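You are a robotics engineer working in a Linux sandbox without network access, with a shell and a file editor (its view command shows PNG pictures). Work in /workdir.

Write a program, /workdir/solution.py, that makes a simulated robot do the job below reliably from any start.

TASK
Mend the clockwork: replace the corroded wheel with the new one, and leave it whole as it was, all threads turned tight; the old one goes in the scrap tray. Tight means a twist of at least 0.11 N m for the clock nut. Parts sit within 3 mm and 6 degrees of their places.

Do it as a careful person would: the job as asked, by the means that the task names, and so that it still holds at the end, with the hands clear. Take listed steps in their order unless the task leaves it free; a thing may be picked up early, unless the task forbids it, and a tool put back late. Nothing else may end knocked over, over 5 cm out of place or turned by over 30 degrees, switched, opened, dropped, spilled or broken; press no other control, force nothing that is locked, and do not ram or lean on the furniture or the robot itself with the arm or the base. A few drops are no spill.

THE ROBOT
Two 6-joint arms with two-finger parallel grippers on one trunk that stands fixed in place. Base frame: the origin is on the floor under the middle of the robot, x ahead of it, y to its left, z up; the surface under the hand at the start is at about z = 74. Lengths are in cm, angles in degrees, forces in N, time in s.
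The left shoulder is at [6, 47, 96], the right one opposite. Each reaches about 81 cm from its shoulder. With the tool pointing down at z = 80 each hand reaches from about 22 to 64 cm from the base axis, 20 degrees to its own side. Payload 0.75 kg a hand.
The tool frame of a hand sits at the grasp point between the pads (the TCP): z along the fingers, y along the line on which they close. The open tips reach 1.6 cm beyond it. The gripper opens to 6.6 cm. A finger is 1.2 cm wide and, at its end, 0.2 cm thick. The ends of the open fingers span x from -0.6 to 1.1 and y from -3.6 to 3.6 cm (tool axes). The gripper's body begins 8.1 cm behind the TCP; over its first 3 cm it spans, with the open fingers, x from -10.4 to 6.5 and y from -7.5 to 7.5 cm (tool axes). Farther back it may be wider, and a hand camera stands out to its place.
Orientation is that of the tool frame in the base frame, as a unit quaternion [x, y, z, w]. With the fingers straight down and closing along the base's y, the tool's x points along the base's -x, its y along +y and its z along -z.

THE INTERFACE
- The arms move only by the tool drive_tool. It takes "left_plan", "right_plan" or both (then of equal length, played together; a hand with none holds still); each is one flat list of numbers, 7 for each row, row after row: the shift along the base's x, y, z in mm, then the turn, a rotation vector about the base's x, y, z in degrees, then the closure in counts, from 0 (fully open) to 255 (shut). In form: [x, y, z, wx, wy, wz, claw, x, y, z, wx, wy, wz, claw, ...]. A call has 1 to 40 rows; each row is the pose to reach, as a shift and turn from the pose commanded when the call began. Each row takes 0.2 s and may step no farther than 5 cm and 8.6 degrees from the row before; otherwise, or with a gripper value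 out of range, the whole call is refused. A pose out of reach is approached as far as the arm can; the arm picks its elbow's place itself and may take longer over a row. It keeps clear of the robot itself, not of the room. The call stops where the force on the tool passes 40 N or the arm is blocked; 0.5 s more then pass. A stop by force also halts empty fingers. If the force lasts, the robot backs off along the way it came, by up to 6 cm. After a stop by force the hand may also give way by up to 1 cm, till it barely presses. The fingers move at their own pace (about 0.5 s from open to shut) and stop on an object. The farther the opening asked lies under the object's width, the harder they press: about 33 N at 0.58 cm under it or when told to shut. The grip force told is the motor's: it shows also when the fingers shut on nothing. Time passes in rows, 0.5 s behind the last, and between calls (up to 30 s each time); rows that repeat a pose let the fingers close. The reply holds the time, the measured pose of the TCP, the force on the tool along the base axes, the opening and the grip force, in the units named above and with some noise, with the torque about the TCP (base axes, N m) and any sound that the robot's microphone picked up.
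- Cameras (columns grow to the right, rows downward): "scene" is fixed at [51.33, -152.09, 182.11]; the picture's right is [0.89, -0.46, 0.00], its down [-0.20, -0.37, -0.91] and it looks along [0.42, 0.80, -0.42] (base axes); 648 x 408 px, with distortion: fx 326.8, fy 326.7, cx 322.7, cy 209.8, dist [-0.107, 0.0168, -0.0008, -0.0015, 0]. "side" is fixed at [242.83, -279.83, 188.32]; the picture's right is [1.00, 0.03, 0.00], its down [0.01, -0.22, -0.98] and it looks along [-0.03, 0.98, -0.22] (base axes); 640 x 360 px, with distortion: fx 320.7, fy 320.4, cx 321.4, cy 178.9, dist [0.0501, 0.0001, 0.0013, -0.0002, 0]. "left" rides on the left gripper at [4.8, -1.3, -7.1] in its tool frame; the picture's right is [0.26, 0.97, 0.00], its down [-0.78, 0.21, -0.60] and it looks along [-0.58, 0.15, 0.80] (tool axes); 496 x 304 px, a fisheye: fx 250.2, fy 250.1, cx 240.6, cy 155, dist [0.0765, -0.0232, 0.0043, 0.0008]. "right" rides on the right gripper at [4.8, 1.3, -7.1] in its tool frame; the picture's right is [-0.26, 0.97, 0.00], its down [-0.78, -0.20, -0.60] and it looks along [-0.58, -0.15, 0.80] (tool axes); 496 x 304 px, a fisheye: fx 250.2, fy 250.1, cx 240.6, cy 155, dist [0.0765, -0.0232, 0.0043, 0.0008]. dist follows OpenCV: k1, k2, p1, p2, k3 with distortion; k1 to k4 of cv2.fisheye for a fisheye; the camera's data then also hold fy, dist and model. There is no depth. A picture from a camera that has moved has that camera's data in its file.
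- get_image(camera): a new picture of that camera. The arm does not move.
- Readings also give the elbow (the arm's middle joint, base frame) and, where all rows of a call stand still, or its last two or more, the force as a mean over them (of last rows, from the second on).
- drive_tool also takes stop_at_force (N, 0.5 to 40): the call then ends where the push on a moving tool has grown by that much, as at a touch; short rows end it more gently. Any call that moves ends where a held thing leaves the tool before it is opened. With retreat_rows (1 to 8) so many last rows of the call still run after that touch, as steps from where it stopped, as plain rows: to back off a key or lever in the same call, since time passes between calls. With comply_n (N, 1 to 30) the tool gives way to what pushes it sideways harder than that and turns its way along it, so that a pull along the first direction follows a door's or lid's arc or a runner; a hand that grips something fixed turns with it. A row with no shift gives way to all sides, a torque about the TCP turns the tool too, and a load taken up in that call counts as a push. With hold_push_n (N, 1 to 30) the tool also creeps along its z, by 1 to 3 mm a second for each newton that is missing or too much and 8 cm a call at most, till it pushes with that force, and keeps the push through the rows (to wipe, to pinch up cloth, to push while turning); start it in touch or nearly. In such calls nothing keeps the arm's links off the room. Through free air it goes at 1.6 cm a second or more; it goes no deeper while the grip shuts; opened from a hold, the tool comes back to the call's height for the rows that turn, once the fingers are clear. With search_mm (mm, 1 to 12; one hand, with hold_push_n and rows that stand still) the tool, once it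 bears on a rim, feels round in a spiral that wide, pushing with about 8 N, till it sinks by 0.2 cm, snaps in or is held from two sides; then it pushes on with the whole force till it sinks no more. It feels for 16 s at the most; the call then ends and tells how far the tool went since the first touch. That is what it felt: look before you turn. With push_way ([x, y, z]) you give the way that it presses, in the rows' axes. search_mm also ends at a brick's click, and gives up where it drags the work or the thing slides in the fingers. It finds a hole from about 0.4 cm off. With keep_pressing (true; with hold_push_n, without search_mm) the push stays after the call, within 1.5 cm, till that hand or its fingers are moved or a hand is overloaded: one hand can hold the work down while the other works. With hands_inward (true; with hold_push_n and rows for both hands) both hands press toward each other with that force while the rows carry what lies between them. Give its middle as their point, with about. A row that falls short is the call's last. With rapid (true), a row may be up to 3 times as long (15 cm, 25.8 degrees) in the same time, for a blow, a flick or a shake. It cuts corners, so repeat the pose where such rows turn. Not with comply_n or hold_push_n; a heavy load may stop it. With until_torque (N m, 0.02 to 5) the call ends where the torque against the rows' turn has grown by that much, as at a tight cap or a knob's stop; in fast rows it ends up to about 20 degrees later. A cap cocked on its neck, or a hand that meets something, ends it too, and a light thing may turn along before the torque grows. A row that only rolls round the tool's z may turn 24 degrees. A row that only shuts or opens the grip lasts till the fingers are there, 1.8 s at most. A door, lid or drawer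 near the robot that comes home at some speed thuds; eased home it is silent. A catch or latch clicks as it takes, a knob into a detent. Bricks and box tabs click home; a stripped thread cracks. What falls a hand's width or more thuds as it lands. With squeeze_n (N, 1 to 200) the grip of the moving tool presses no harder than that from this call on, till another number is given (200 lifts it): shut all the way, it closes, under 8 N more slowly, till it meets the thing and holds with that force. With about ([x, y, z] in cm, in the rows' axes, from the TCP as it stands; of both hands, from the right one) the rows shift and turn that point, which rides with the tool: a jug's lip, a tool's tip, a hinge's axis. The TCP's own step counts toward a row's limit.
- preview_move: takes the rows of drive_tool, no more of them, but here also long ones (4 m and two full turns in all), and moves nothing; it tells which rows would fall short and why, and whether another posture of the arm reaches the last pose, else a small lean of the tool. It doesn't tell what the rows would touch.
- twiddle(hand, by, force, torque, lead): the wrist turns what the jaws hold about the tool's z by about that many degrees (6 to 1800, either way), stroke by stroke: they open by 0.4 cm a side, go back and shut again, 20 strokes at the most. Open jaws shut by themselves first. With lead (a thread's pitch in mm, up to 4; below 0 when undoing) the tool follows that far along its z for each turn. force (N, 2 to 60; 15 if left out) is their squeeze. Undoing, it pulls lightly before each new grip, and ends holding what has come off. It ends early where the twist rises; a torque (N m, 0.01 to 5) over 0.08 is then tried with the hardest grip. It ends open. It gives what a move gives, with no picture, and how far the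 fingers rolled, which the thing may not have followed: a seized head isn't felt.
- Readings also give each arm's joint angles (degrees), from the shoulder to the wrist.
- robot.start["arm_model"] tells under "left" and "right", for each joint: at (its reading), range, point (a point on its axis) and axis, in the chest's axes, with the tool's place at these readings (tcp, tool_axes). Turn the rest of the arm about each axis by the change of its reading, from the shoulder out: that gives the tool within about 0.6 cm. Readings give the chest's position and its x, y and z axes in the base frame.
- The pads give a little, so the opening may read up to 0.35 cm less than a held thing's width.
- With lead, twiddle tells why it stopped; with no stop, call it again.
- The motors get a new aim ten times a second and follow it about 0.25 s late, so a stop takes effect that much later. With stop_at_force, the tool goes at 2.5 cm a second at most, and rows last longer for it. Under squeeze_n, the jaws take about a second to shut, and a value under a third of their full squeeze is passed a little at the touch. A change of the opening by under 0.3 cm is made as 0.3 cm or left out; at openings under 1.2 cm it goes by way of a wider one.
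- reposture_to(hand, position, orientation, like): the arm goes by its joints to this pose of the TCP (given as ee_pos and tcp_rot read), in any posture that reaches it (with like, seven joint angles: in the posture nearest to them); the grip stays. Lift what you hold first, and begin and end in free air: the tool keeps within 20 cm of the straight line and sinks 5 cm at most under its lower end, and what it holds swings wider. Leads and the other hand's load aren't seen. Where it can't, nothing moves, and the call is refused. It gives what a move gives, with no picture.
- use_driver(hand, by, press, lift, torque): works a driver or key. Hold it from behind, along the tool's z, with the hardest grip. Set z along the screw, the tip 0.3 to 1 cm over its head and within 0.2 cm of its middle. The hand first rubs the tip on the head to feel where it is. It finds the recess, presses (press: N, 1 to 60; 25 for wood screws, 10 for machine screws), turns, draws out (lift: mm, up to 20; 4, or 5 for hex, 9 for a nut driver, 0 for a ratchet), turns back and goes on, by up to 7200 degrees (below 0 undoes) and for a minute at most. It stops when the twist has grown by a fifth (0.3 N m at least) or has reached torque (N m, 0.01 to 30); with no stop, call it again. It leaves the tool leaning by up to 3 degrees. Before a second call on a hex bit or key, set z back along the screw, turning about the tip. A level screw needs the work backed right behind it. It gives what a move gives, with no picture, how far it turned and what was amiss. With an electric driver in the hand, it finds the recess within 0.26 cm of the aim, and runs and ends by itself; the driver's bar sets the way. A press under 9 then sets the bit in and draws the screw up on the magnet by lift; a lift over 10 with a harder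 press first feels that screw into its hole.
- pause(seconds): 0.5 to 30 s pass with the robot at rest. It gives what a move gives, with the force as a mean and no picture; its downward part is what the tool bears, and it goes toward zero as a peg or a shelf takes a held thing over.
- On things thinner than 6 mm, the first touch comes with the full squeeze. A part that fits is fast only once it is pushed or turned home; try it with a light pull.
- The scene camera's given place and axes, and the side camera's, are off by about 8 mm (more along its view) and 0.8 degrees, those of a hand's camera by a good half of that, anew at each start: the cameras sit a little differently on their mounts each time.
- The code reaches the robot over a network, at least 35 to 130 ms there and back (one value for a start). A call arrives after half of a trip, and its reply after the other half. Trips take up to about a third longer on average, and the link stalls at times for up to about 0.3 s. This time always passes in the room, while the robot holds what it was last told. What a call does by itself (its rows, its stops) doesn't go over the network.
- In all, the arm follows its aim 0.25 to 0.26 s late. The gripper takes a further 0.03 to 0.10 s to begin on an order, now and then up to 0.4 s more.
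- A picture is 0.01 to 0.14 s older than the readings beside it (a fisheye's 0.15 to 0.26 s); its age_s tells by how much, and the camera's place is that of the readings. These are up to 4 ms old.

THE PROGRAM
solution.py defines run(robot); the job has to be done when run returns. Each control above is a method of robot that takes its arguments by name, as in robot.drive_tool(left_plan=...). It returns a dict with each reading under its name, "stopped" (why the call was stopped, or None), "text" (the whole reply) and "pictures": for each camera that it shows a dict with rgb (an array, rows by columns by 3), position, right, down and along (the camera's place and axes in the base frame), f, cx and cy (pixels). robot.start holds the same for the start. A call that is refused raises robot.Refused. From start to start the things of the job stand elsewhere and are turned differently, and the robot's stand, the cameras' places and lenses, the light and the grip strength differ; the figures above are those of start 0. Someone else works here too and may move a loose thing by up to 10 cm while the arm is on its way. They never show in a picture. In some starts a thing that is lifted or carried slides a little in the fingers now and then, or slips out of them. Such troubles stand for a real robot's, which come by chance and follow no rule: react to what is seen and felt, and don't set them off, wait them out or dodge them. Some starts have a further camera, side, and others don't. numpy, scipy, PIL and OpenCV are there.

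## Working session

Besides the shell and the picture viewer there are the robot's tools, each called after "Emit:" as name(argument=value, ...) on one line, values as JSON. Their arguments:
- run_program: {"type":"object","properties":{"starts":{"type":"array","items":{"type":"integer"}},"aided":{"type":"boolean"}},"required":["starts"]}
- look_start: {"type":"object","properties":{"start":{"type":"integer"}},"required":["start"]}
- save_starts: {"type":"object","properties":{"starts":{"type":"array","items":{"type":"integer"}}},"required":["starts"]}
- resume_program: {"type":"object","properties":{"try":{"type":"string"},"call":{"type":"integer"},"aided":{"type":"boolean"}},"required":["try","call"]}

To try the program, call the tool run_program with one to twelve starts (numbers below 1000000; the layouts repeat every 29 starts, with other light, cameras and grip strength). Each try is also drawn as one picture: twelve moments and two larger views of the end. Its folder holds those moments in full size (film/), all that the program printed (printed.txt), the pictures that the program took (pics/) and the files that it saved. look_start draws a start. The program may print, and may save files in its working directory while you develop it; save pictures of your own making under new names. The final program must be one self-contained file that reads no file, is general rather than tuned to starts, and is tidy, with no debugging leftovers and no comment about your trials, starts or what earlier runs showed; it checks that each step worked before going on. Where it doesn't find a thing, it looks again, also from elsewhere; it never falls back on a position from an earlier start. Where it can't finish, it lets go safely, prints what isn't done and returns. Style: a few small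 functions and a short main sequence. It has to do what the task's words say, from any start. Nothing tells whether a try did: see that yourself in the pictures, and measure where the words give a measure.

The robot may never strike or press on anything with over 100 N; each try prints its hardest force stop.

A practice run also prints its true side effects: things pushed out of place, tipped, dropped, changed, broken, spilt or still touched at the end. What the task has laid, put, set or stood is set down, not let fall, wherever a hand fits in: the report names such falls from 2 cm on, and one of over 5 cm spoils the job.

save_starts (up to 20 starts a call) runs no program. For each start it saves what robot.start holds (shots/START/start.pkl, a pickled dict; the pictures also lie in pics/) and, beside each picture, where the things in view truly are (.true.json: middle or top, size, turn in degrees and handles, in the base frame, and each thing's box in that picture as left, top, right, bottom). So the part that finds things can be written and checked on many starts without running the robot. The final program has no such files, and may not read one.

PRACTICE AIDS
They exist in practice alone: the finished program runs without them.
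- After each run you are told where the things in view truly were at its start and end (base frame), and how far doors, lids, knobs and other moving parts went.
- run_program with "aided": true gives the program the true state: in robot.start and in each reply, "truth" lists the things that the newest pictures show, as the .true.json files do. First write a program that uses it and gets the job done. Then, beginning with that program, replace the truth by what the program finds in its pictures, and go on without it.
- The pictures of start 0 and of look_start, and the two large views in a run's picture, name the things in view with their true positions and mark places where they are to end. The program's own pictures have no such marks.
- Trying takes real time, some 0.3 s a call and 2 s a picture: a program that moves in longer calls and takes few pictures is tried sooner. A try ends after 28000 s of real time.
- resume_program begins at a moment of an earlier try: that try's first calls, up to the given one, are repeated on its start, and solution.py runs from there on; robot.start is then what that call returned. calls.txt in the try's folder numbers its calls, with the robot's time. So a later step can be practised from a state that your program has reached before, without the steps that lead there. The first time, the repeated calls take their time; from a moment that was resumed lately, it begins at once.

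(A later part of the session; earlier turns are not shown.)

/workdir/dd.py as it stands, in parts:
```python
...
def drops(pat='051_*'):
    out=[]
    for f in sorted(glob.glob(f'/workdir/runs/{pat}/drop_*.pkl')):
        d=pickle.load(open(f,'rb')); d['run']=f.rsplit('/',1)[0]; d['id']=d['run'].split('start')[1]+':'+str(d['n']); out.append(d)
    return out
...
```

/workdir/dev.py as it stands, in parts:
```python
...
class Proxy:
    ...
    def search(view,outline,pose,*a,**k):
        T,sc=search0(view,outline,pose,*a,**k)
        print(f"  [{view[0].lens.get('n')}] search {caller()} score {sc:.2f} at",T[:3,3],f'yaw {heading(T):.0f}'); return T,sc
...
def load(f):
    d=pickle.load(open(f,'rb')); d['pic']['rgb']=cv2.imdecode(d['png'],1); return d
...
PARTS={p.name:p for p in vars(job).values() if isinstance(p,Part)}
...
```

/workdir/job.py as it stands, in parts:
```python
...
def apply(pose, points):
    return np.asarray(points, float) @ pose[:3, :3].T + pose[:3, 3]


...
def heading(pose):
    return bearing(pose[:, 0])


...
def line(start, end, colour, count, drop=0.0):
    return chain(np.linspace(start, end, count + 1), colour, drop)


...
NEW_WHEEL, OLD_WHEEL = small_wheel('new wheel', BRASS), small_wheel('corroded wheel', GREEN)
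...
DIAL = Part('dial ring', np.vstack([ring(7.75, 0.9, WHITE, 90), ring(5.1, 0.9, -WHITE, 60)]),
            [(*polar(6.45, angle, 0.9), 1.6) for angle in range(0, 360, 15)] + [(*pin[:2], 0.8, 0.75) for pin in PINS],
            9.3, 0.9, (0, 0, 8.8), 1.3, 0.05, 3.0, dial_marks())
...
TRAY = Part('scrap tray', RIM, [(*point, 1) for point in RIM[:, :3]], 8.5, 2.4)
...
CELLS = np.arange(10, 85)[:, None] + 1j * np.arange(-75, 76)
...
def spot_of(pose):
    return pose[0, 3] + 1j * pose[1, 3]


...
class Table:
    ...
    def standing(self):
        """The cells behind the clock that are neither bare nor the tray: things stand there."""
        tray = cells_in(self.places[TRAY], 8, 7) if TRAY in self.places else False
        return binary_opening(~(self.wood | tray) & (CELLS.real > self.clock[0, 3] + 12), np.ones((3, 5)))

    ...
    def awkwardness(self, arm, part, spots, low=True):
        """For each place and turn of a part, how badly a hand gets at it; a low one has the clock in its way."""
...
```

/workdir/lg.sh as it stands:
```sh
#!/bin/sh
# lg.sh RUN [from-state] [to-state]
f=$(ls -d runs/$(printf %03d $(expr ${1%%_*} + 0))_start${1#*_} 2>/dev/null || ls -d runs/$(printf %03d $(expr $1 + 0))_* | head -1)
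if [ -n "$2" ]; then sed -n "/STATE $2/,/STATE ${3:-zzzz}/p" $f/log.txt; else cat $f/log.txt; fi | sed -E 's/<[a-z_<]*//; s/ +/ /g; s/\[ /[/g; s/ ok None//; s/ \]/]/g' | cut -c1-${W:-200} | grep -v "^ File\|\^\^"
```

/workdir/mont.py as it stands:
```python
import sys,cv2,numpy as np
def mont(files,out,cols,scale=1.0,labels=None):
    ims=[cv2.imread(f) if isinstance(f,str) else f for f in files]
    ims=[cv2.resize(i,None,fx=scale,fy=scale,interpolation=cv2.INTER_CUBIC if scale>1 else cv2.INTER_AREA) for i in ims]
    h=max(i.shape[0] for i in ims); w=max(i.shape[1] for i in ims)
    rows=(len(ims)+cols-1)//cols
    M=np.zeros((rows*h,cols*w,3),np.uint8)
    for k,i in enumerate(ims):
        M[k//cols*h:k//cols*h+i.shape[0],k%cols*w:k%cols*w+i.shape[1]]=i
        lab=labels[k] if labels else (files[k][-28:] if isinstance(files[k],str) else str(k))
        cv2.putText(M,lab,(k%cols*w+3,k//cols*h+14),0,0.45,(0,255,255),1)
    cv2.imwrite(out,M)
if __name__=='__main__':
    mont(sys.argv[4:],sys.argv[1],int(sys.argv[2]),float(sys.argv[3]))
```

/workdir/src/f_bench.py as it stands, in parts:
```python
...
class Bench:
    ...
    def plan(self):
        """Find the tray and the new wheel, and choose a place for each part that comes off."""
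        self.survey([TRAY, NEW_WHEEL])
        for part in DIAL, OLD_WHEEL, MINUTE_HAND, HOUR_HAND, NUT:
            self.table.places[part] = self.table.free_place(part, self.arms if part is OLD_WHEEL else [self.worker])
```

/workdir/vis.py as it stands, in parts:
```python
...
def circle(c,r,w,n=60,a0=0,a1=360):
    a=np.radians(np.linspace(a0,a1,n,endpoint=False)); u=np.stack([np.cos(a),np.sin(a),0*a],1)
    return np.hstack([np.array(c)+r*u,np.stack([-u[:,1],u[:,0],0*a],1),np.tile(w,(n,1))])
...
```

```bash
cd /workdir && W=200 ./lg.sh 53_77 on_hour_wheel | grep -v "^ \[.*search" | head -64; python3 dv.py 53_77 2 1.6 76 77 78 79
```

```text
=== STATE on_hour_wheel t=760.3 calls 641
 [57] fit settle share 1.00 at [28.38 -35.02 73.97] yaw -72.5 tilt 0.1 moved [-0.27 0.04 -0.05 -0.03 0.03 -0.15]
 [57] fit settle share 0.99 at [28.38 -35.02 73.98] yaw -72.4 tilt 0.2 moved [0. 0. 0. -0.03 -0.01 0.09]
 HOLD right dial ring cost 0.6 turned 0 usual True tilt 0
 servo pick 1 calls err [0.05 0.01 -0.2 -0.13 0.28 0.03]
 slide pick 6 calls left 0.88 err [0.06 0.01 -0.88 0.18 -0.22 -0.14] z/F 0.00/1 -0.18/2 -0.42/1 -0.71/2 -0.95/0 -1.01/14
 grip grab 2.93 32.7 N at [27.72 -28.64 75.5] F [-1.1, -0.5, 0.5]
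 truth dial ring [28.7, -35.5, 78.9] yaw -71 tilt 1 z [78.2, 79.5]
 [58] fit settle share 1.00 at [28.33 -34.99 78.39] yaw -71.9 tilt 0.6 moved [0.04 -0.01 0. -0.03 0.29 0.22]
 [58] fit settle share 0.90 at [28.33 -34.98 78.39] yaw -70.8 tilt 0.6 moved [-0.06 -0.01 -0. -0.01 -0.03 0.58]
 servo aim 0 calls err [0.06 -0.2 0.14 0.32 0.14 -0.16]
 truth dial ring [41.3, -8.9, 89.3] yaw 4 tilt 0 z [88.8, 89.8]
 [59] fit settle share 0.92 at [40.35 -8.99 88.79] yaw 4.0 tilt 0.2 moved [0.01 0.01 -0.01 0.21 -0.04 0.01]
 [59] fit see_clock share 0.79 at [40.32 -9.2 74.04] yaw 4.0 tilt 0.0 moved [-0.08 -0.01 0.04 -0. -0.01 0.2]
 GAP dial ring [0.04 0.2 5.95 -0.38 -0.08 -0.04] HELD [-6.32 1.21 1.56 -0.36 -0.02 81.22]
 servo aim 1 calls err [-0.01 0.09 0.06 0.39 -0.25 0.04]
 truth dial ring [41.3, -9.2, 85.4] yaw 4 tilt 1 z [84.8, 86.0]
 [60] fit settle share 0.92 at [40.34 -9.28 84.88] yaw 4.0 tilt 0.3 moved [0.01 0.01 -0. 0.27 0. 0.01]
 [60] fit see_clock share 0.60 at [40.13 -9.13 73.98] yaw 3.9 tilt 0.0 moved [-0.18 0.07 -0.02 -0. 0.01 -0.14]
 GAP dial ring [0.18 -0.17 2.1 -0.38 0.25 0.1] HELD [-6.32 1.21 1.56 -0.36 -0.02 81.22]
 servo aim 3 calls err [0.05 -0.02 0. 0.38 -0.06 -0.13]
 slide mount 7 calls left 1.32 err [-0.19 -0.04 -1.32 0.04 -0.25 0.14] z/F 0.00/-2 -0.10/-0 -0.26/-1 -0.28/1 -0.36/2 -0.41/6 -0.45/9
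 truth dial ring [41.3, -9.1, 84.4] yaw 4 tilt 0 z [83.9, 84.9]
 [61] fit settle share 0.92 at [40.33 -9.11 83.86] yaw 3.7 tilt 0.3 moved [0.01 -0.01 0. 0.1 -0.53 -0.08]
 [61] fit see_clock share 0.34 at [40.3 -9.19 74.] yaw 3.9 tilt 0.0 moved [0.17 -0.06 -0. -0. -0. 0.07]
 GAP dial ring [0.19 0.03 1.02 -0.03 0.25 -0.14] HELD [-6.32 1.21 1.56 -0.36 -0.02 81.22]
 slide mount 13 calls left 0.01 err [0.06 0.39 0.01 1.67 -1.19 0.3] z/F 0.00/1 -0.05/-3 0.05/-2 0.09/-2 0.17/-2 0.23/-4 0.36/-4 0.38/-3 0.51/-4 0.52/-5 0.70/-5 1.00/-5 1.15/-5
 truth dial ring [41.0, -9.4, 85.4] yaw 4 tilt 2 z [84.6, 86.3]
 [62] fit settle share 0.90 at [40.09 -9.49 84.91] yaw 3.6 tilt 1.4 moved [0.01 0.02 0. 0.53 -0.34 0.09]
 [62] fit see_clock share 0.45 at [40.28 -9.19 74.05] yaw 4.0 tilt 0.0 moved [0.14 -0.05 0.05 -0. -0.02 0.1]
 GAP dial ring [-0.08 -0.38 2.09 -1.59 1.3 -0.3] HELD [-6.32 1.21 1.56 -0.36 -0.02 81.22]
 truth dial ring [36.1, -10.7, 100.3] yaw -80 tilt 3 z [99.3, 101.2]
 [63] fit settle share 1.00 at [35.96 -10.11 99.79] yaw -80.7 tilt 2.4 moved [0.06 0. -0.41 2.13 -0.06 0.4]
 [63] fit settle share 0.94 at [35.96 -10.11 99.8] yaw -80.2 tilt 2.5 moved [-0.01 -0. 0.01 0.08 0.04 0.07]
 >> drive_tool stopped in row 5 (right hand): the held thing left the tool; the commanded pose is now the measured one
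 [64] HUNT dial ring True [41.42 9.75 75.05] yaw -87 tilt 8 truth [41.5, 9.4, 75.6] yaw -87 tilt 8 z [74.0, 77.3]
 [67] HUNT dial ring True [41.43 9.79 75.2] yaw -87 tilt 7 truth [41.5, 9.4, 75.6] yaw -87 tilt 8 z [74.0, 77.3]
 [70] fit settle share 0.85 at [41.41 9.82 74.99] yaw -87.4 tilt 7.0 moved [-0.01 0.04 -0.2 -0.05 -0.03 -0.23]
 [70] fit settle share 0.87 at [41.42 9.82 74.93] yaw -87.7 tilt 7.2 moved [0.01 -0.01 -0.06 -0.25 -0.19 -0.26]
 HOLD left dial ring cost 3.0 turned 0 usual True tilt 7
 servo pick 1 calls err [-0. -0.06 0.16 0.1 -0.06 -0.04]
 slide reach 7 calls left 0.13 err [-0.02 0.07 -0.13 -0.43 -0.46 -0.33] z/F 0.00/1 -0.26/2 -0.34/1 -0.67/1 -0.88/1 -0.96/6 -0.97/8
 servo reach 0 calls err [-0.02 0.07 -0.13 -0.43 -0.46 -0.33]
 grip grab 2.95 33.5 N at [40.27 16.27 75.39] F [-3.4, 2.7, 9.9]
 slide put 9 calls left 0.60 err [0.11 0.01 -0.6 0.25 -0.22 0.15] z/F 0.00/-1 -0.31/-0 -0.59/-0 -0.86/-2 -1.03/-0 -1.32/-1 -1.58/-1 -1.69/3 -1.69/11
 truth dial ring [32.8, 12.0, 74.4] yaw 0 tilt 0 z [74.0, 74.9]
 [71] fit settle share 0.80 at [31.85 11.94 73.99] yaw -0.1 tilt 0.1 moved [0.1 -0.06 -0.01 0. -0.07 -0.14]
 [71] fit settle share 0.82 at [31.85 11.97 73.99] yaw -0.3 tilt 0.2 moved [0. 0.03 -0. 0.03 -0.12 -0.2]
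 HOLD right dial ring cost 50.7 turned 0 usual True tilt 11
 servo pick 2 calls err [0.03 -0.09 0.11 0.32 -0.3 0.54]
 slide pick 14 calls left 0.93 err [0.02 -0.03 -0.93 -0.46 0.23 -0.03] z/F 0.00/-0 -0.05/0 0.00/0 -0.56/-2 0.61/1 -0.01/-2 -0.01/-2 -0.65/-2 -0.87/-1 -0.92/-1 -0.98/1 -0.98/0 -0.97/3 -0.97/5
 grip grab 2.93 33.2 N at [24.98 12.86 75.56] F [0.3, 4.4, 2.3]
 truth dial ring [33.5, 10.7, 76.9] yaw 0 tilt 2 z [76.2, 77.7]
 [72] fit settle share 0.76 at [32.52 10.66 76.2] yaw -0.1 tilt 1.3 moved [0.04 0.08 0. 2.64 0.69 0.61]
 servo aim 1 calls err [-0.06 -0. 0.04 -0.04 0.56 -0.09]
 truth dial ring [41.2, -8.9, 89.5] yaw 5 tilt 1 z [88.7, 90.2]
 [73] fit settle share 0.72 at [40.22 -8.91 88.81] yaw 4.8 tilt 2.6 moved [0.04 0.11 -0.04 2.59 0.67 0.83]
 [73] fit see_clock share 0.90 at [40.56 -9.11 74.09] yaw 3.6 tilt 0.0 moved [0.42 0.03 0.09 0.01 -0.03 -0.26]
 GAP dial ring [-0.36 -0. 6.05 -0. -0.52 0.35] HELD [-6.37 0.82 1.6 8.13 -9.55 82.25]
 servo aim 0 calls err [-0.02 -0.09 0.03 -0.28 0.01 -0.12]
 truth dial ring [41.5, -8.8, 85.4] yaw 5 tilt 1 z [84.7, 86.1]
 [74] fit settle share 0.71 at [40.6 -8.79 84.84] yaw 4.6 tilt 2.9 moved [0.03 0.11 -0.03 2.57 0.68 0.84]
 [74] fit see_clock share 0.41 at [40.3 -9.2 74.] yaw 4.0 tilt 0.0 moved [-0.26 -0.09 0. -0.01 -0. 0.35]
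 GAP dial ring [0.02 0.08 2.07 0.28 -0.02 0.12] HELD [-6.37 0.82 1.6 8.13 -9.55 82.25]
```

View /workdir/v/m1.png

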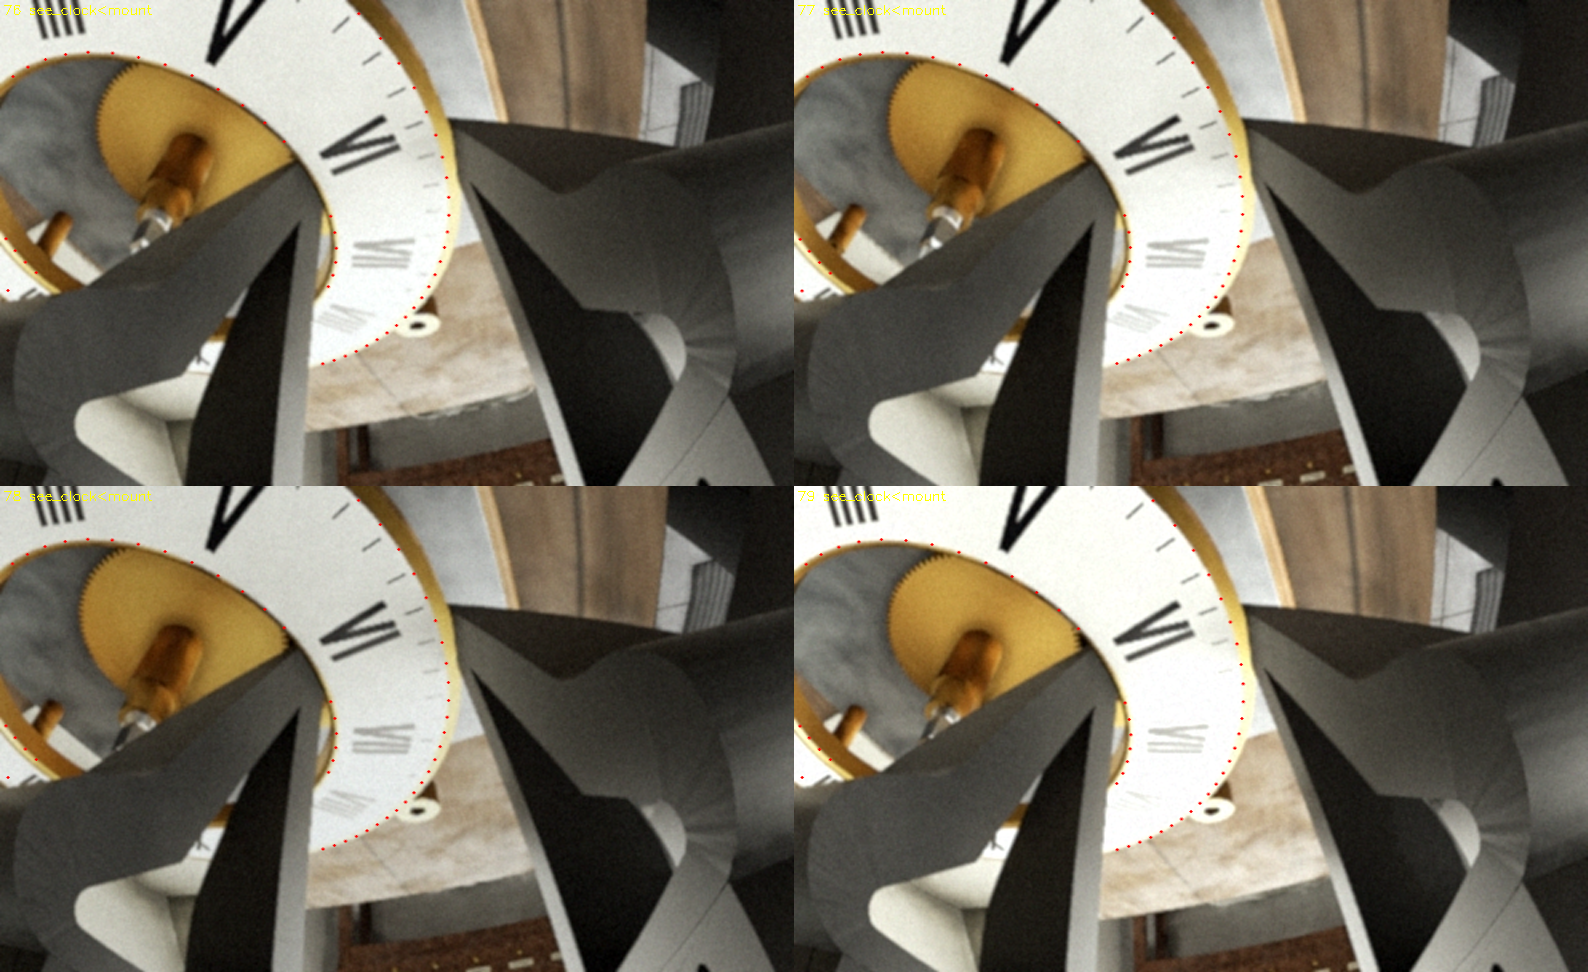

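```bash
cd /workdir && cat tab.py | head -40; W=200 ./lg.sh 53_80 arms plan | tail -20
```

```text
from vis import *
from mont import mont
import sys,json
def proj_any(pic,P):
    Q=ap(inv(camT(pic)),P)
    if pic.get('model')=='fisheye' or len(pic['dist'])==4: return project(pic,Q),Q[...,2]>.2*np.linalg.norm(Q,axis=-1)
    x,y=Q[...,0]/Q[...,2],Q[...,1]/Q[...,2]; k1,k2,p1,p2,k3=pic['dist']; r=x*x+y*y; s=1+r*(k1+r*(k2+r*k3))
    return np.stack([pic['cx']+pic['f']*(x*s+2*p1*x*y+p2*(r+2*x*x)),pic['cy']+pic['fy']*(y*s+p1*(r+2*y*y)+2*p2*x*y)],-1),(Q[...,2]>0)&(r<2)
if __name__=='__main__':
  ims=[]; ss=[int(a) for a in sys.argv[1:]]
  for s in ss:
    d=load(f'shots/{s}/start.pkl'); pic=d['pictures']['scene']; ppc=3
    X,Y=np.meshgrid(np.arange(90,10,-1/ppc),np.arange(80,-80,-1/ppc),indexing='ij')
    uv,ok=proj_any(pic,np.stack([X,Y,0*X+74],-1)); im=sample(pic['rgb'],uv)[...,::-1].copy(); im[~ok]=0
    for x in range(20,90,10): cv2.line(im,(0,(90-x)*ppc),(8,(90-x)*ppc),(0,0,255)); cv2.putText(im,str(x),(9,(90-x)*ppc+4),0,.35,(0,0,255))
    for y in range(-70,80,10): cv2.line(im,((80-y)*ppc,232),((80-y)*ppc,240),(0,0,255)); cv2.putText(im,str(y),((80-y)*ppc-8,230),0,.3,(0,0,255))
    ims.append(im)
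  mont(ims,'v/m1.png',4,1,[str(s) for s in ss])
=== STATE arms t=96.7 calls 64
 [18] search sight score 0.76 at [51.97 8.93 74.] yaw 0
 [18] fit settle share 0.30 at [52.35 8.86 74.01] yaw -5.0 tilt 0.0 moved [0.38 -0.06 0.01 -0. -0. -5.02]
 [18] search sight score 0.97 at [46.92 32.24 74.] yaw 0
 [18] fit settle share 1.00 at [46.9 32.33 74.03] yaw 0.0 tilt 0.0 moved [-0.02 0.09 0.03 -0. -0. 0.01]
 [19] search sight score 0.77 at [44.24 8.56 74.] yaw 105
 [19] fit settle share 0.76 at [43.62 7.95 74.] yaw 102.8 tilt 0.0 moved [-0.62 -0.61 -0. 0. -0. -2.17]
 [19] search sight score 0.63 at [46.73 31.99 74.] yaw 0
 [20] search sight score 0.59 at [30.01 9.91 74.] yaw 105
 [20] search sight score 0.92 at [47.01 32.16 74.] yaw 0
 [20] fit settle share 1.00 at [46.76 32.32 74.01] yaw 0.0 tilt 0.0 moved [-0.25 0.16 0.01 0. -0.01 0.]
 [21] search sight score 0.83 at [59.06 -17.98 74.] yaw 0
 [21] fit settle share 0.75 at [59.04 -17.76 74.] yaw -5.8 tilt 0.0 moved [-0.02 0.22 -0. -0. -0. -5.79]
 [21] search sight score 0.58 at [73.88 -49.68 74.] yaw 0
 [22] search sight score 0.97 at [58.38 -17.65 74.] yaw 0
 [22] fit settle share 0.71 at [58.96 -17.48 73.98] yaw -5.8 tilt 0.0 moved [0.59 0.17 -0.02 0.01 0.01 -5.83]
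 [22] search sight score 0.36 at [66.49 -27.25 74.] yaw 0
 [23] search sight score 0.55 at [21.96 -38.07 74.] yaw 165
 [23] search sight score 0.39 at [30.95 -41.95 74.] yaw 0
=== STATE plan t=125.3 calls 84
```

View /workdir/runs/053_start80/film.png

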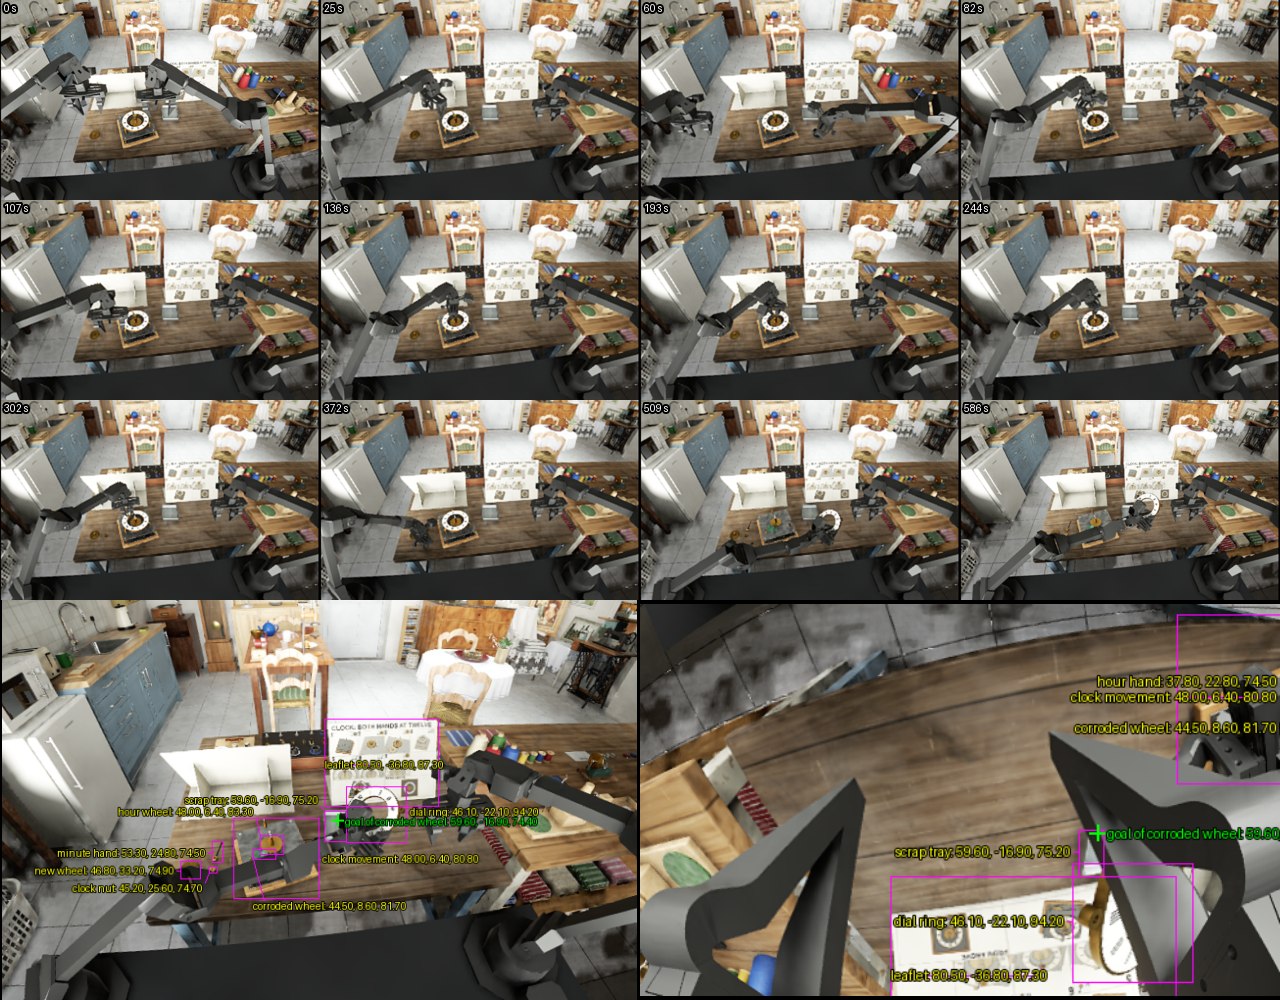

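```bash
cd /workdir && cat > t15.py <<'E'
from dev import *
from mont import mont
import re
L={}
for f in sorted(glob.glob('runs/0[45]*/state_plan.pkl')):
    s=int(re.search(r'start(\d+)',f).group(1))
    try: b=pickle.load(open(f,'rb'))[2]
    except Exception as e: continue
    L.setdefault(s%29,[]).append((f,b))
def draw(b,sc=3):
    t=b.table; im=np.zeros(CELLS.shape+(3,),np.uint8)+40; im[t.wood]=(90,130,170); im[t.standing()]=(90,40,40)
    im=cv2.resize(im[::-1,::-1],None,fx=sc,fy=sc,interpolation=0)
    px=lambda p:(int((75.5-p[1])*sc),int((84.5-p[0])*sc))
    cv2.polylines(im,[np.array([px(apply(t.clock,(x,y,0))) for x,y in ((11.5,11.5),(11.5,-11.5),(-11.5,-11.5),(-11.5,11.5))])],True,(255,255,255))
    for p,T in t.places.items():
        col={DIAL:(255,255,255),TRAY:(255,200,0),NEW_WHEEL:(0,220,255),OLD_WHEEL:(0,255,0)}.get(p,(0,0,255))
        cv2.circle(im,px(T[:3,3]),int(p.radius*sc),col,1); cv2.line(im,px(T[:3,3]),px(apply(T,(p.blade or p.radius,0,0))),col)
    cv2.circle(im,px(b.worker.shoulder+(5,0,0)),5,(0,255,255),-1)
    return im
if __name__=='__main__':
    print('missing',[k for k in range(29) if k not in L])
    ims=[];labs=[]
    for k in sorted(L):
        f,b=L[k][-1]; t=b.table; t.places={p:t.places[p] for p in (TRAY,NEW_WHEEL)}
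        b.survey=lambda parts:None
        b.plan()
        ims.append(draw(b)); labs.append(f"{k} {f[5:-15]} "+' '.join('%.0f'%t.awkwardness(b.worker,p,np.array([spot_of(T)]))[0][round(heading(T)/15)] for p,T in t.places.items() if p.marks is not None))
    mont(ims,'v/m1.png',4,1,labs)
E
python3 t15.py
```

```text
missing []
```

View /workdir/v/m1.png

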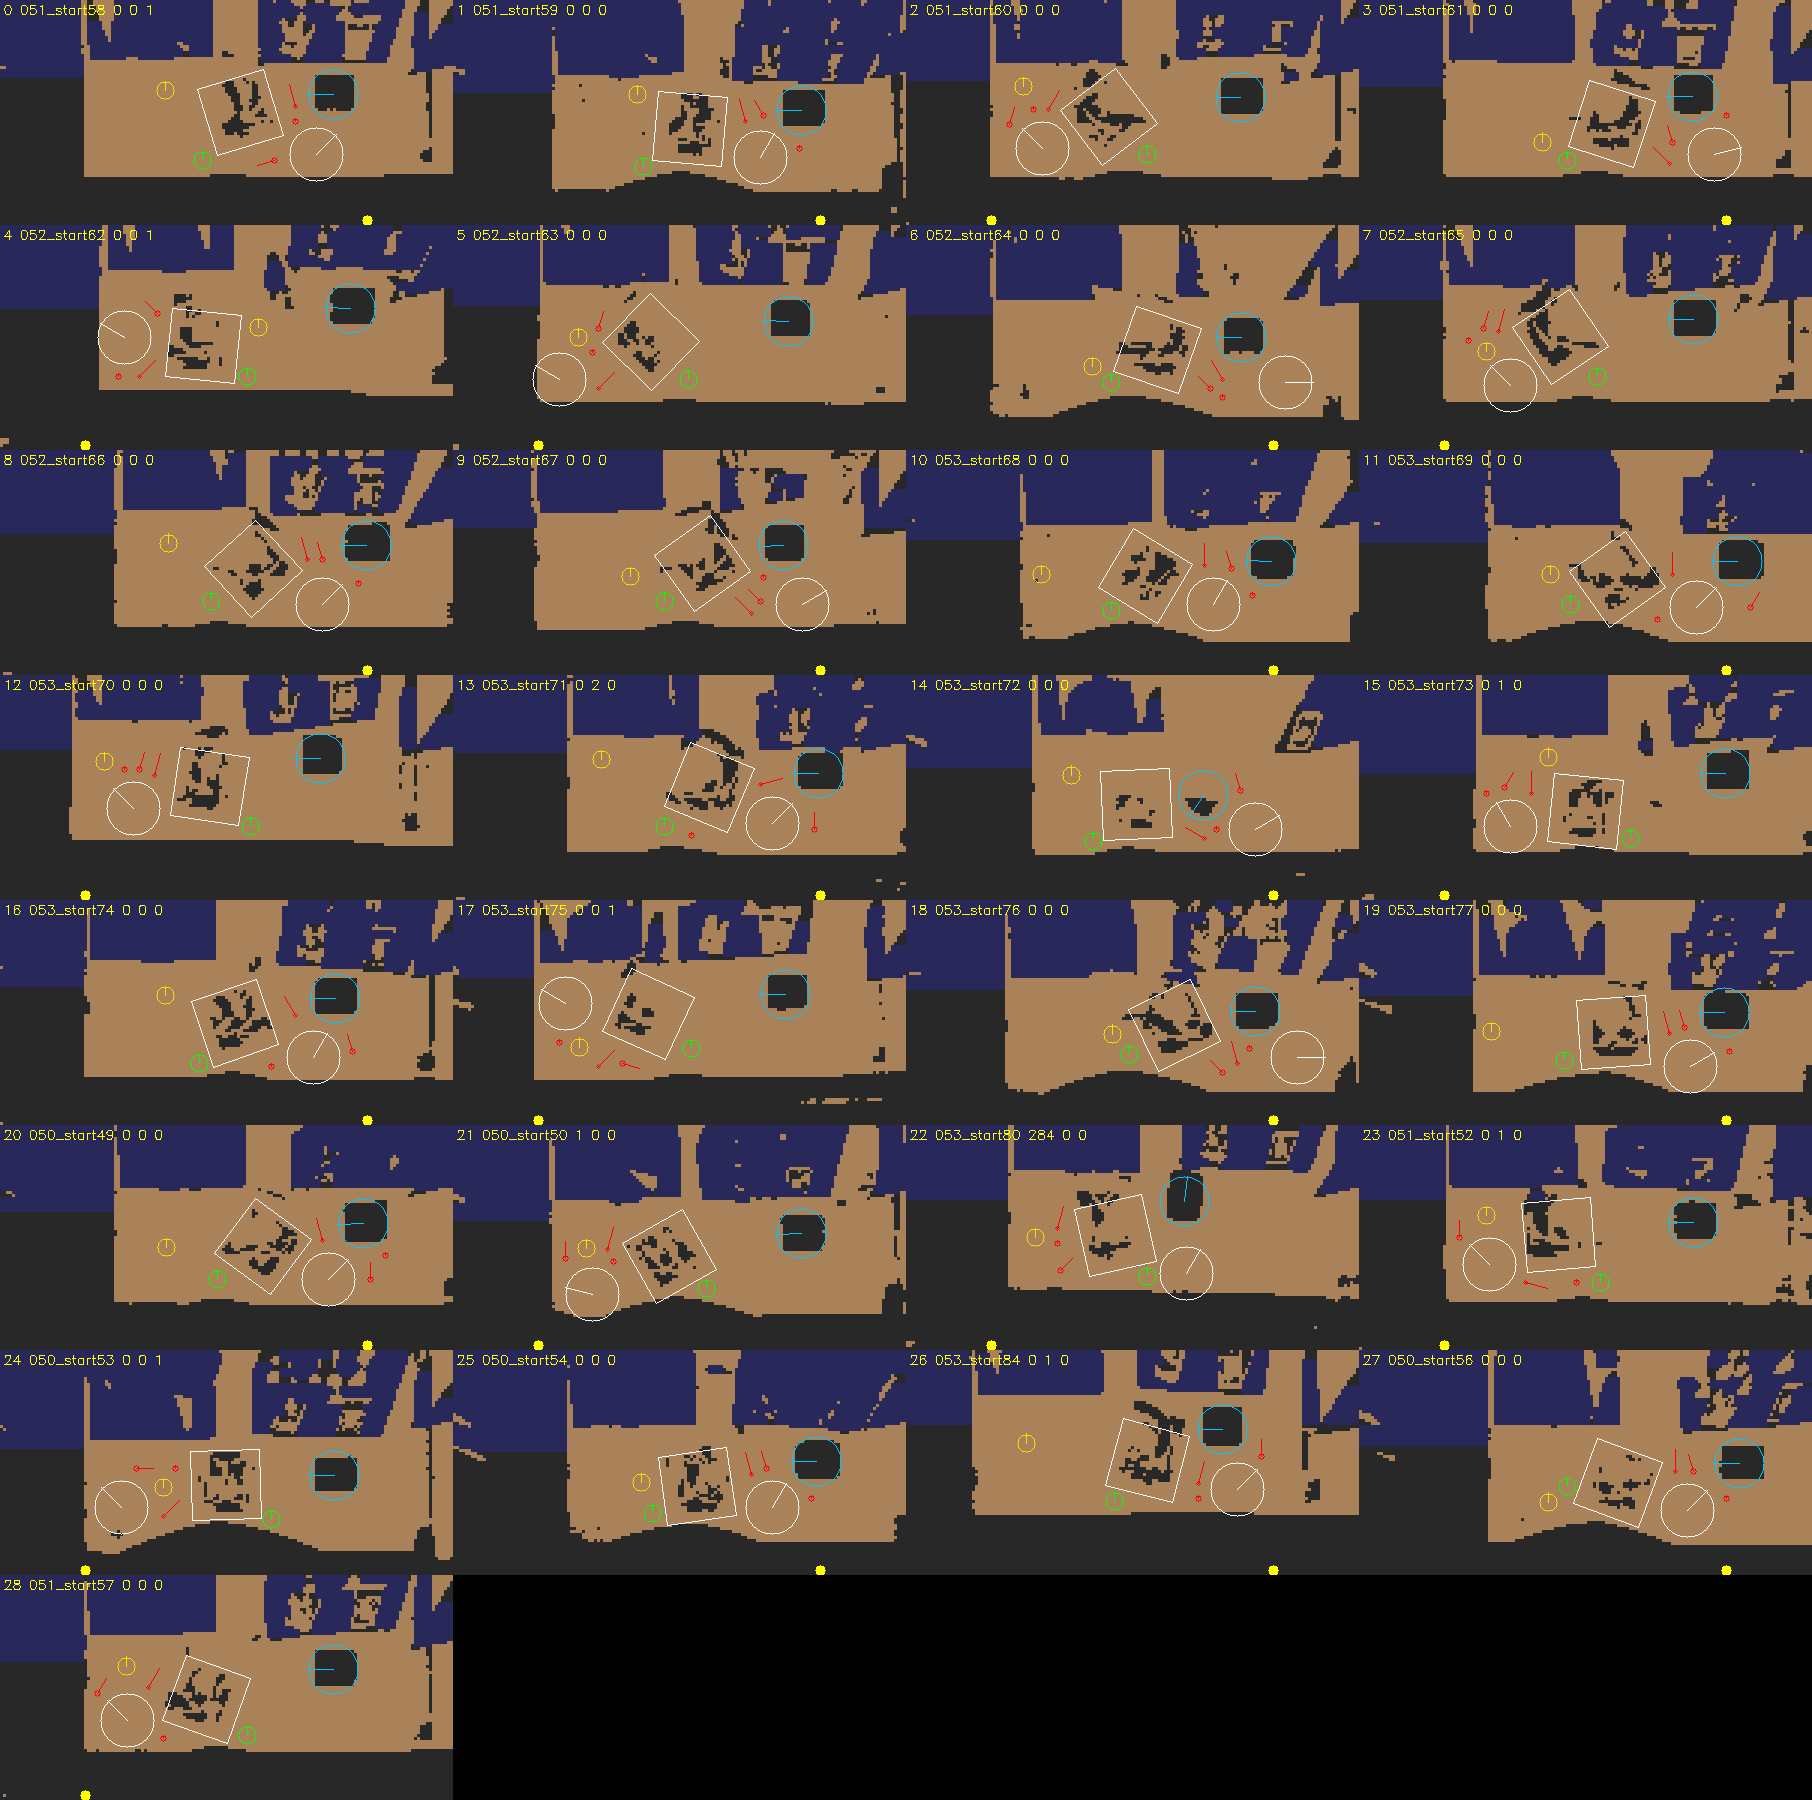

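```bash
cd /workdir && python3 dv.py 53_75 2 1.7 27 28 29 30 p
```

```text
(no output)
```

View /workdir/v/m1.png

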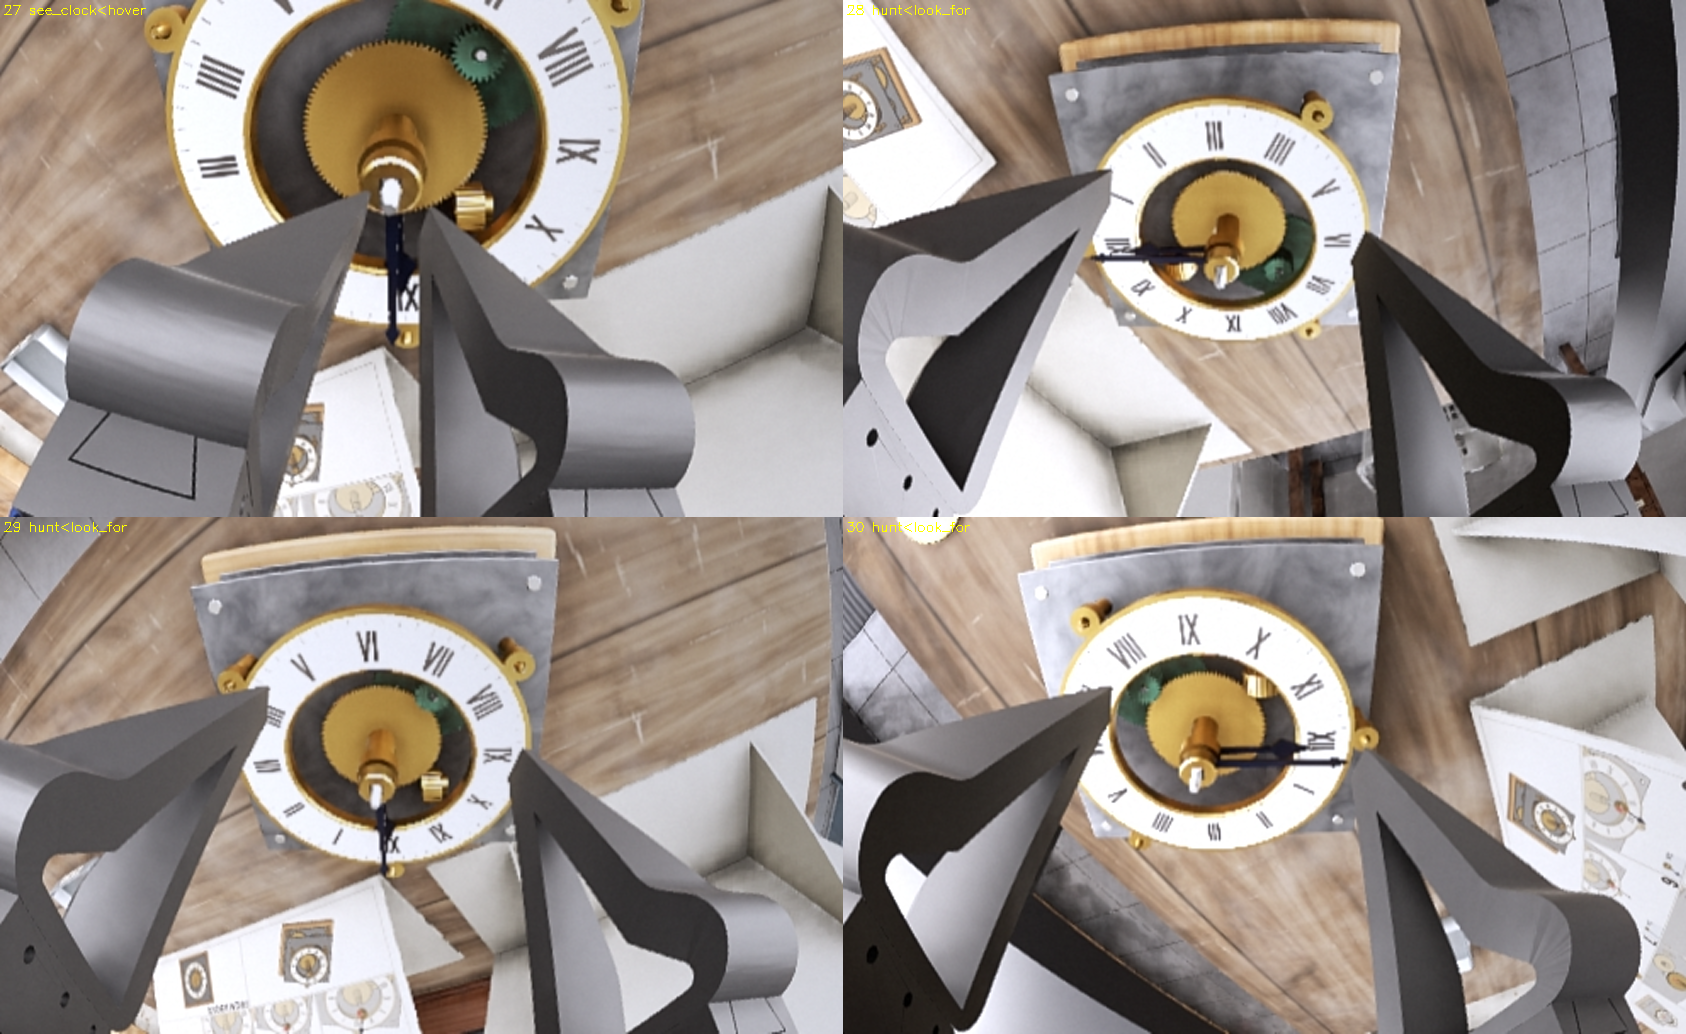

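```bash
cd /workdir && cat dd.py; cat x3.py; python3 - <<'E'
from dd import *
for d in drops():
    if PARTS[d['part']].radius>2: continue
    t=d['truth']; C=d['clock']; f=apply(inv(C),d['fell'][:3,3]); e=apply(inv(C),t['centre'])
    print(d['id'],d['part'][:10].ljust(10),'dial' if DIAL in d['fitted'] else '    ','from r %.1f z %.1f'%(norm(f[:2]),f[2]),'-> r %.1f z %.1f tilt %d'%(norm(e[:2]),e[2],t['tilt']))
E
grep -h "DROP\|HUNT" runs/052_*/log.txt | grep -A1 "DROP \(clock\|min\|hour h\)" | cut -c1-150 | grep -v "^--"
```

```text
from dev import *
from mont import mont
def drops(pat='051_*'):
    out=[]
    for f in sorted(glob.glob(f'/workdir/runs/{pat}/drop_*.pkl')):
        d=pickle.load(open(f,'rb')); d['run']=f.rsplit('/',1)[0]; d['id']=d['run'].split('start')[1]+':'+str(d['n']); out.append(d)
    return out
def snaps(d): return [load(f"{d['run']}/snap_{n:03d}.pkl") for n in range(d['n'],d['n']+4)]
if __name__=='__main__':
    ims=[];labs=[]
    for d in drops():
        if d['id'] not in sys.argv: continue
        for s in snaps(d):
            v=view_of(s); c=np.array(d['truth']['centre']); p=v.pixels(c); R=(PARTS[d['part']].radius+PARTS[d['part']].blade/2+2)*260/norm(v.eye[:3,3]-c)
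            ims.append(cv2.warpAffine(s['pic']['rgb'][...,::-1],np.array([[R/90,0,p[0]-R],[0,R/90,p[1]-R]]),(180,180),flags=cv2.WARP_INVERSE_MAP|cv2.INTER_CUBIC)); labs.append(d['id'])
    mont(ims,'/workdir/v/m1.png',8,1,labs)
import sys; sys.path.insert(0,'/workdir')
from dev import *
def drops(b):
    arm=b.worker; rng=np.random.default_rng(int(b.clock[0,3]*1000))
    for part in (*FRONT,OLD_WHEEL):
        try:
            place=b.table.places[DIAL] if part is HOUR_WHEEL else b.table.free_place(part,[arm])
            b.take_off(arm,part)
            place = place if part.marks is not None else b.table.facing(arm, part, place)
            goal = shift(z=4.5)@arm.reachable(place @ inv(arm.held), arm.held[:3, 3])
            way=b.low_way(arm,goal); far=rng.choice([rng.uniform(0,3),rng.uniform(3,14),rng.uniform(14,25),30],p=[.2,.3,.25,.25]); s=way[0]
            for pose in way:
                d=norm((pose-s)[:2,3])
                if d>far:
                    here=arm.pose(); d0=norm((here-s)[:2,3]); t=twist(here,pose)*max(0,(far-d0)/(d-d0))
                    arm.move(frame((turn(*t[3:])@here)[:3,:3],here[:3,3]+t[:3])); break
                arm.move(pose)
            fell=arm.pose()@arm.held; arm.load=None; arm.grip(part.width+0.4,5); arm.let_go()
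        except Lost as e: fell=e.pose; arm.let_go(); b.fitted.discard(part)
        except Trouble as e: print('SKIP',part.name,e); arm.let_go(); break
        arm.grip(6.6); n0=P[0].n
        b.travel(arm,flat(fell[:2,3],arm.outward(fell[:2,3]))@shift(x=-8,z=24)@DOWN); arm.look()
        t=P[0].truth.get(part.name); c=np.array(t['centre']) if t else fell[:3,3]
        z=19 if norm((c-b.clock[:3,3])[:2])<20 else 10
        for yaw in -100,0,100:
            b.travel(arm,flat(c,arm.outward(c)+yaw)@shift(z=z,x=-2)@DOWN); arm.look(); t=P[0].truth.get(part.name) or t
        print('DROP',part.name,n0,'from',apply(inv(b.clock),fell[:3,3]),'to',t and apply(inv(b.clock),t['centre']),'tilt',t and t['tilt'])
        pickle.dump(dict(part=part.name,n=n0,fell=fell,truth=t,clock=b.clock,fitted=b.fitted,places=b.table.places),open(f'drop_{n0:03d}.pkl','wb'))
        if t and t['centre'][2]<78: b.table.places[part]=flat(t['centre'],t['yaw']+90)
        else: b.table.places.pop(part,None) if part is not DIAL else 0
def run(robot): staged(robot,[('arms',lambda b:b.measure_arms()),('plan',lambda b:b.plan()),('x',drops)])
45:25 clock nut  dial from r 9.4 z 12.5 -> r 9.1 z 7.6 tilt 0
45:30 minute han dial from r 2.9 z 14.8 -> r 3.1 z 7.2 tilt 90
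45:35 hour hand  dial from r 7.7 z 11.5 -> r 7.5 z 10.3 tilt 0
52:25 clock nut  dial from r 16.9 z 4.5 -> r 16.7 z 0.8 tilt 0
52:30 minute han dial from r 18.8 z 4.5 -> r 16.7 z 0.6 tilt 0
52:35 hour hand  dial from r 5.3 z 11.5 -> r 6.2 z 10.3 tilt 0
55:25 clock nut  dial from r 3.3 z 14.4 -> r 6.3 z 7.7 tilt 90
55:30 minute han dial from r 18.5 z 4.8 -> r 18.2 z 0.5 tilt 0
55:35 hour hand  dial from r 17.3 z 4.6 -> r 18.4 z 0.5 tilt 0
57:25 clock nut  dial from r 19.5 z 4.8 -> r 19.7 z 0.7 tilt 0
57:30 minute han dial from r 19.8 z 4.7 -> r 19.1 z 0.6 tilt 0
57:35 hour hand  dial from r 29.9 z 4.9 -> r 28.1 z 0.5 tilt 0
58:25 clock nut  dial from r 18.5 z 4.6 -> r 18.9 z 1.0 tilt 0
58:30 minute han dial from r 12.1 z 8.2 -> r 20.7 z 0.6 tilt 0
58:35 hour hand  dial from r 9.9 z 11.5 -> r 14.6 z 0.7 tilt 180
59:25 clock nut  dial from r 29.8 z 4.7 -> r 29.9 z 0.8 tilt 0
59:30 minute han dial from r 18.8 z 4.5 -> r 18.6 z 0.6 tilt 0
59:35 hour hand  dial from r 9.4 z 11.4 -> r 10.0 z 7.2 tilt 0
60:25 clock nut  dial from r 25.1 z 4.7 -> r 25.0 z 0.8 tilt 0
60:30 minute han dial from r 20.4 z 4.6 -> r 19.6 z 0.6 tilt 0
60:35 hour hand  dial from r 14.2 z 8.3 -> r 12.7 z 1.5 tilt 164
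61:25 clock nut  dial from r 6.5 z 12.3 -> r 6.4 z 10.5 tilt 0
61:30 minute han dial from r 23.2 z 4.7 -> r 20.0 z 0.6 tilt 0
61:35 hour hand  dial from r 13.3 z 7.9 -> r 13.4 z 0.9 tilt 90
DROP clock nut [-4.75  9.69 11.55]
  [25] HUNT clock nut False [40.48 17.78 85.58] yaw 73 tilt 1 truth [38.0, 29.1, 75.0] yaw 11 tilt 90 z [73.6, 76.5]
DROP clock nut [ 2.81  4.42 11.02]
  [25] HUNT clock nut False [44.38 14.51 84.97] yaw 88 tilt 1 truth [44.4, 13.9, 82.4] yaw 246 tilt 54 z [80.7, 84.1]
DROP hour hand [-2.72 -8.39 11.28]
  [29] HUNT hour hand False [ 37.54 -15.46  84.89] yaw 6 tilt 1 truth [37.2, -13.9, 83.5] yaw 172 tilt 90 z [80.2, 86.9]
DROP minute hand [13.18 16.07  4.38]
  [27] HUNT minute hand True [49.63 29.08 74.  ] yaw -15 tilt 0 truth [52.5, 28.1, 74.5] yaw -15 tilt 0 z [74.0, 75.0]
DROP minute hand [-2.54 -3.78 11.47]
  [27] HUNT minute hand False [ 45.64 -13.53  85.37] yaw 35 tilt 1 truth [47.7, -11.4, 82.9] yaw 116 tilt 90 z [80.3, 85.6]
DROP clock nut [ 3.37 -4.12 10.94]
  [25] HUNT clock nut False [ 45.36 -12.86  84.87] yaw 158 tilt 1 truth [45.6, -12.7, 82.6] yaw 80 tilt 65 z [80.9, 84.2]
```

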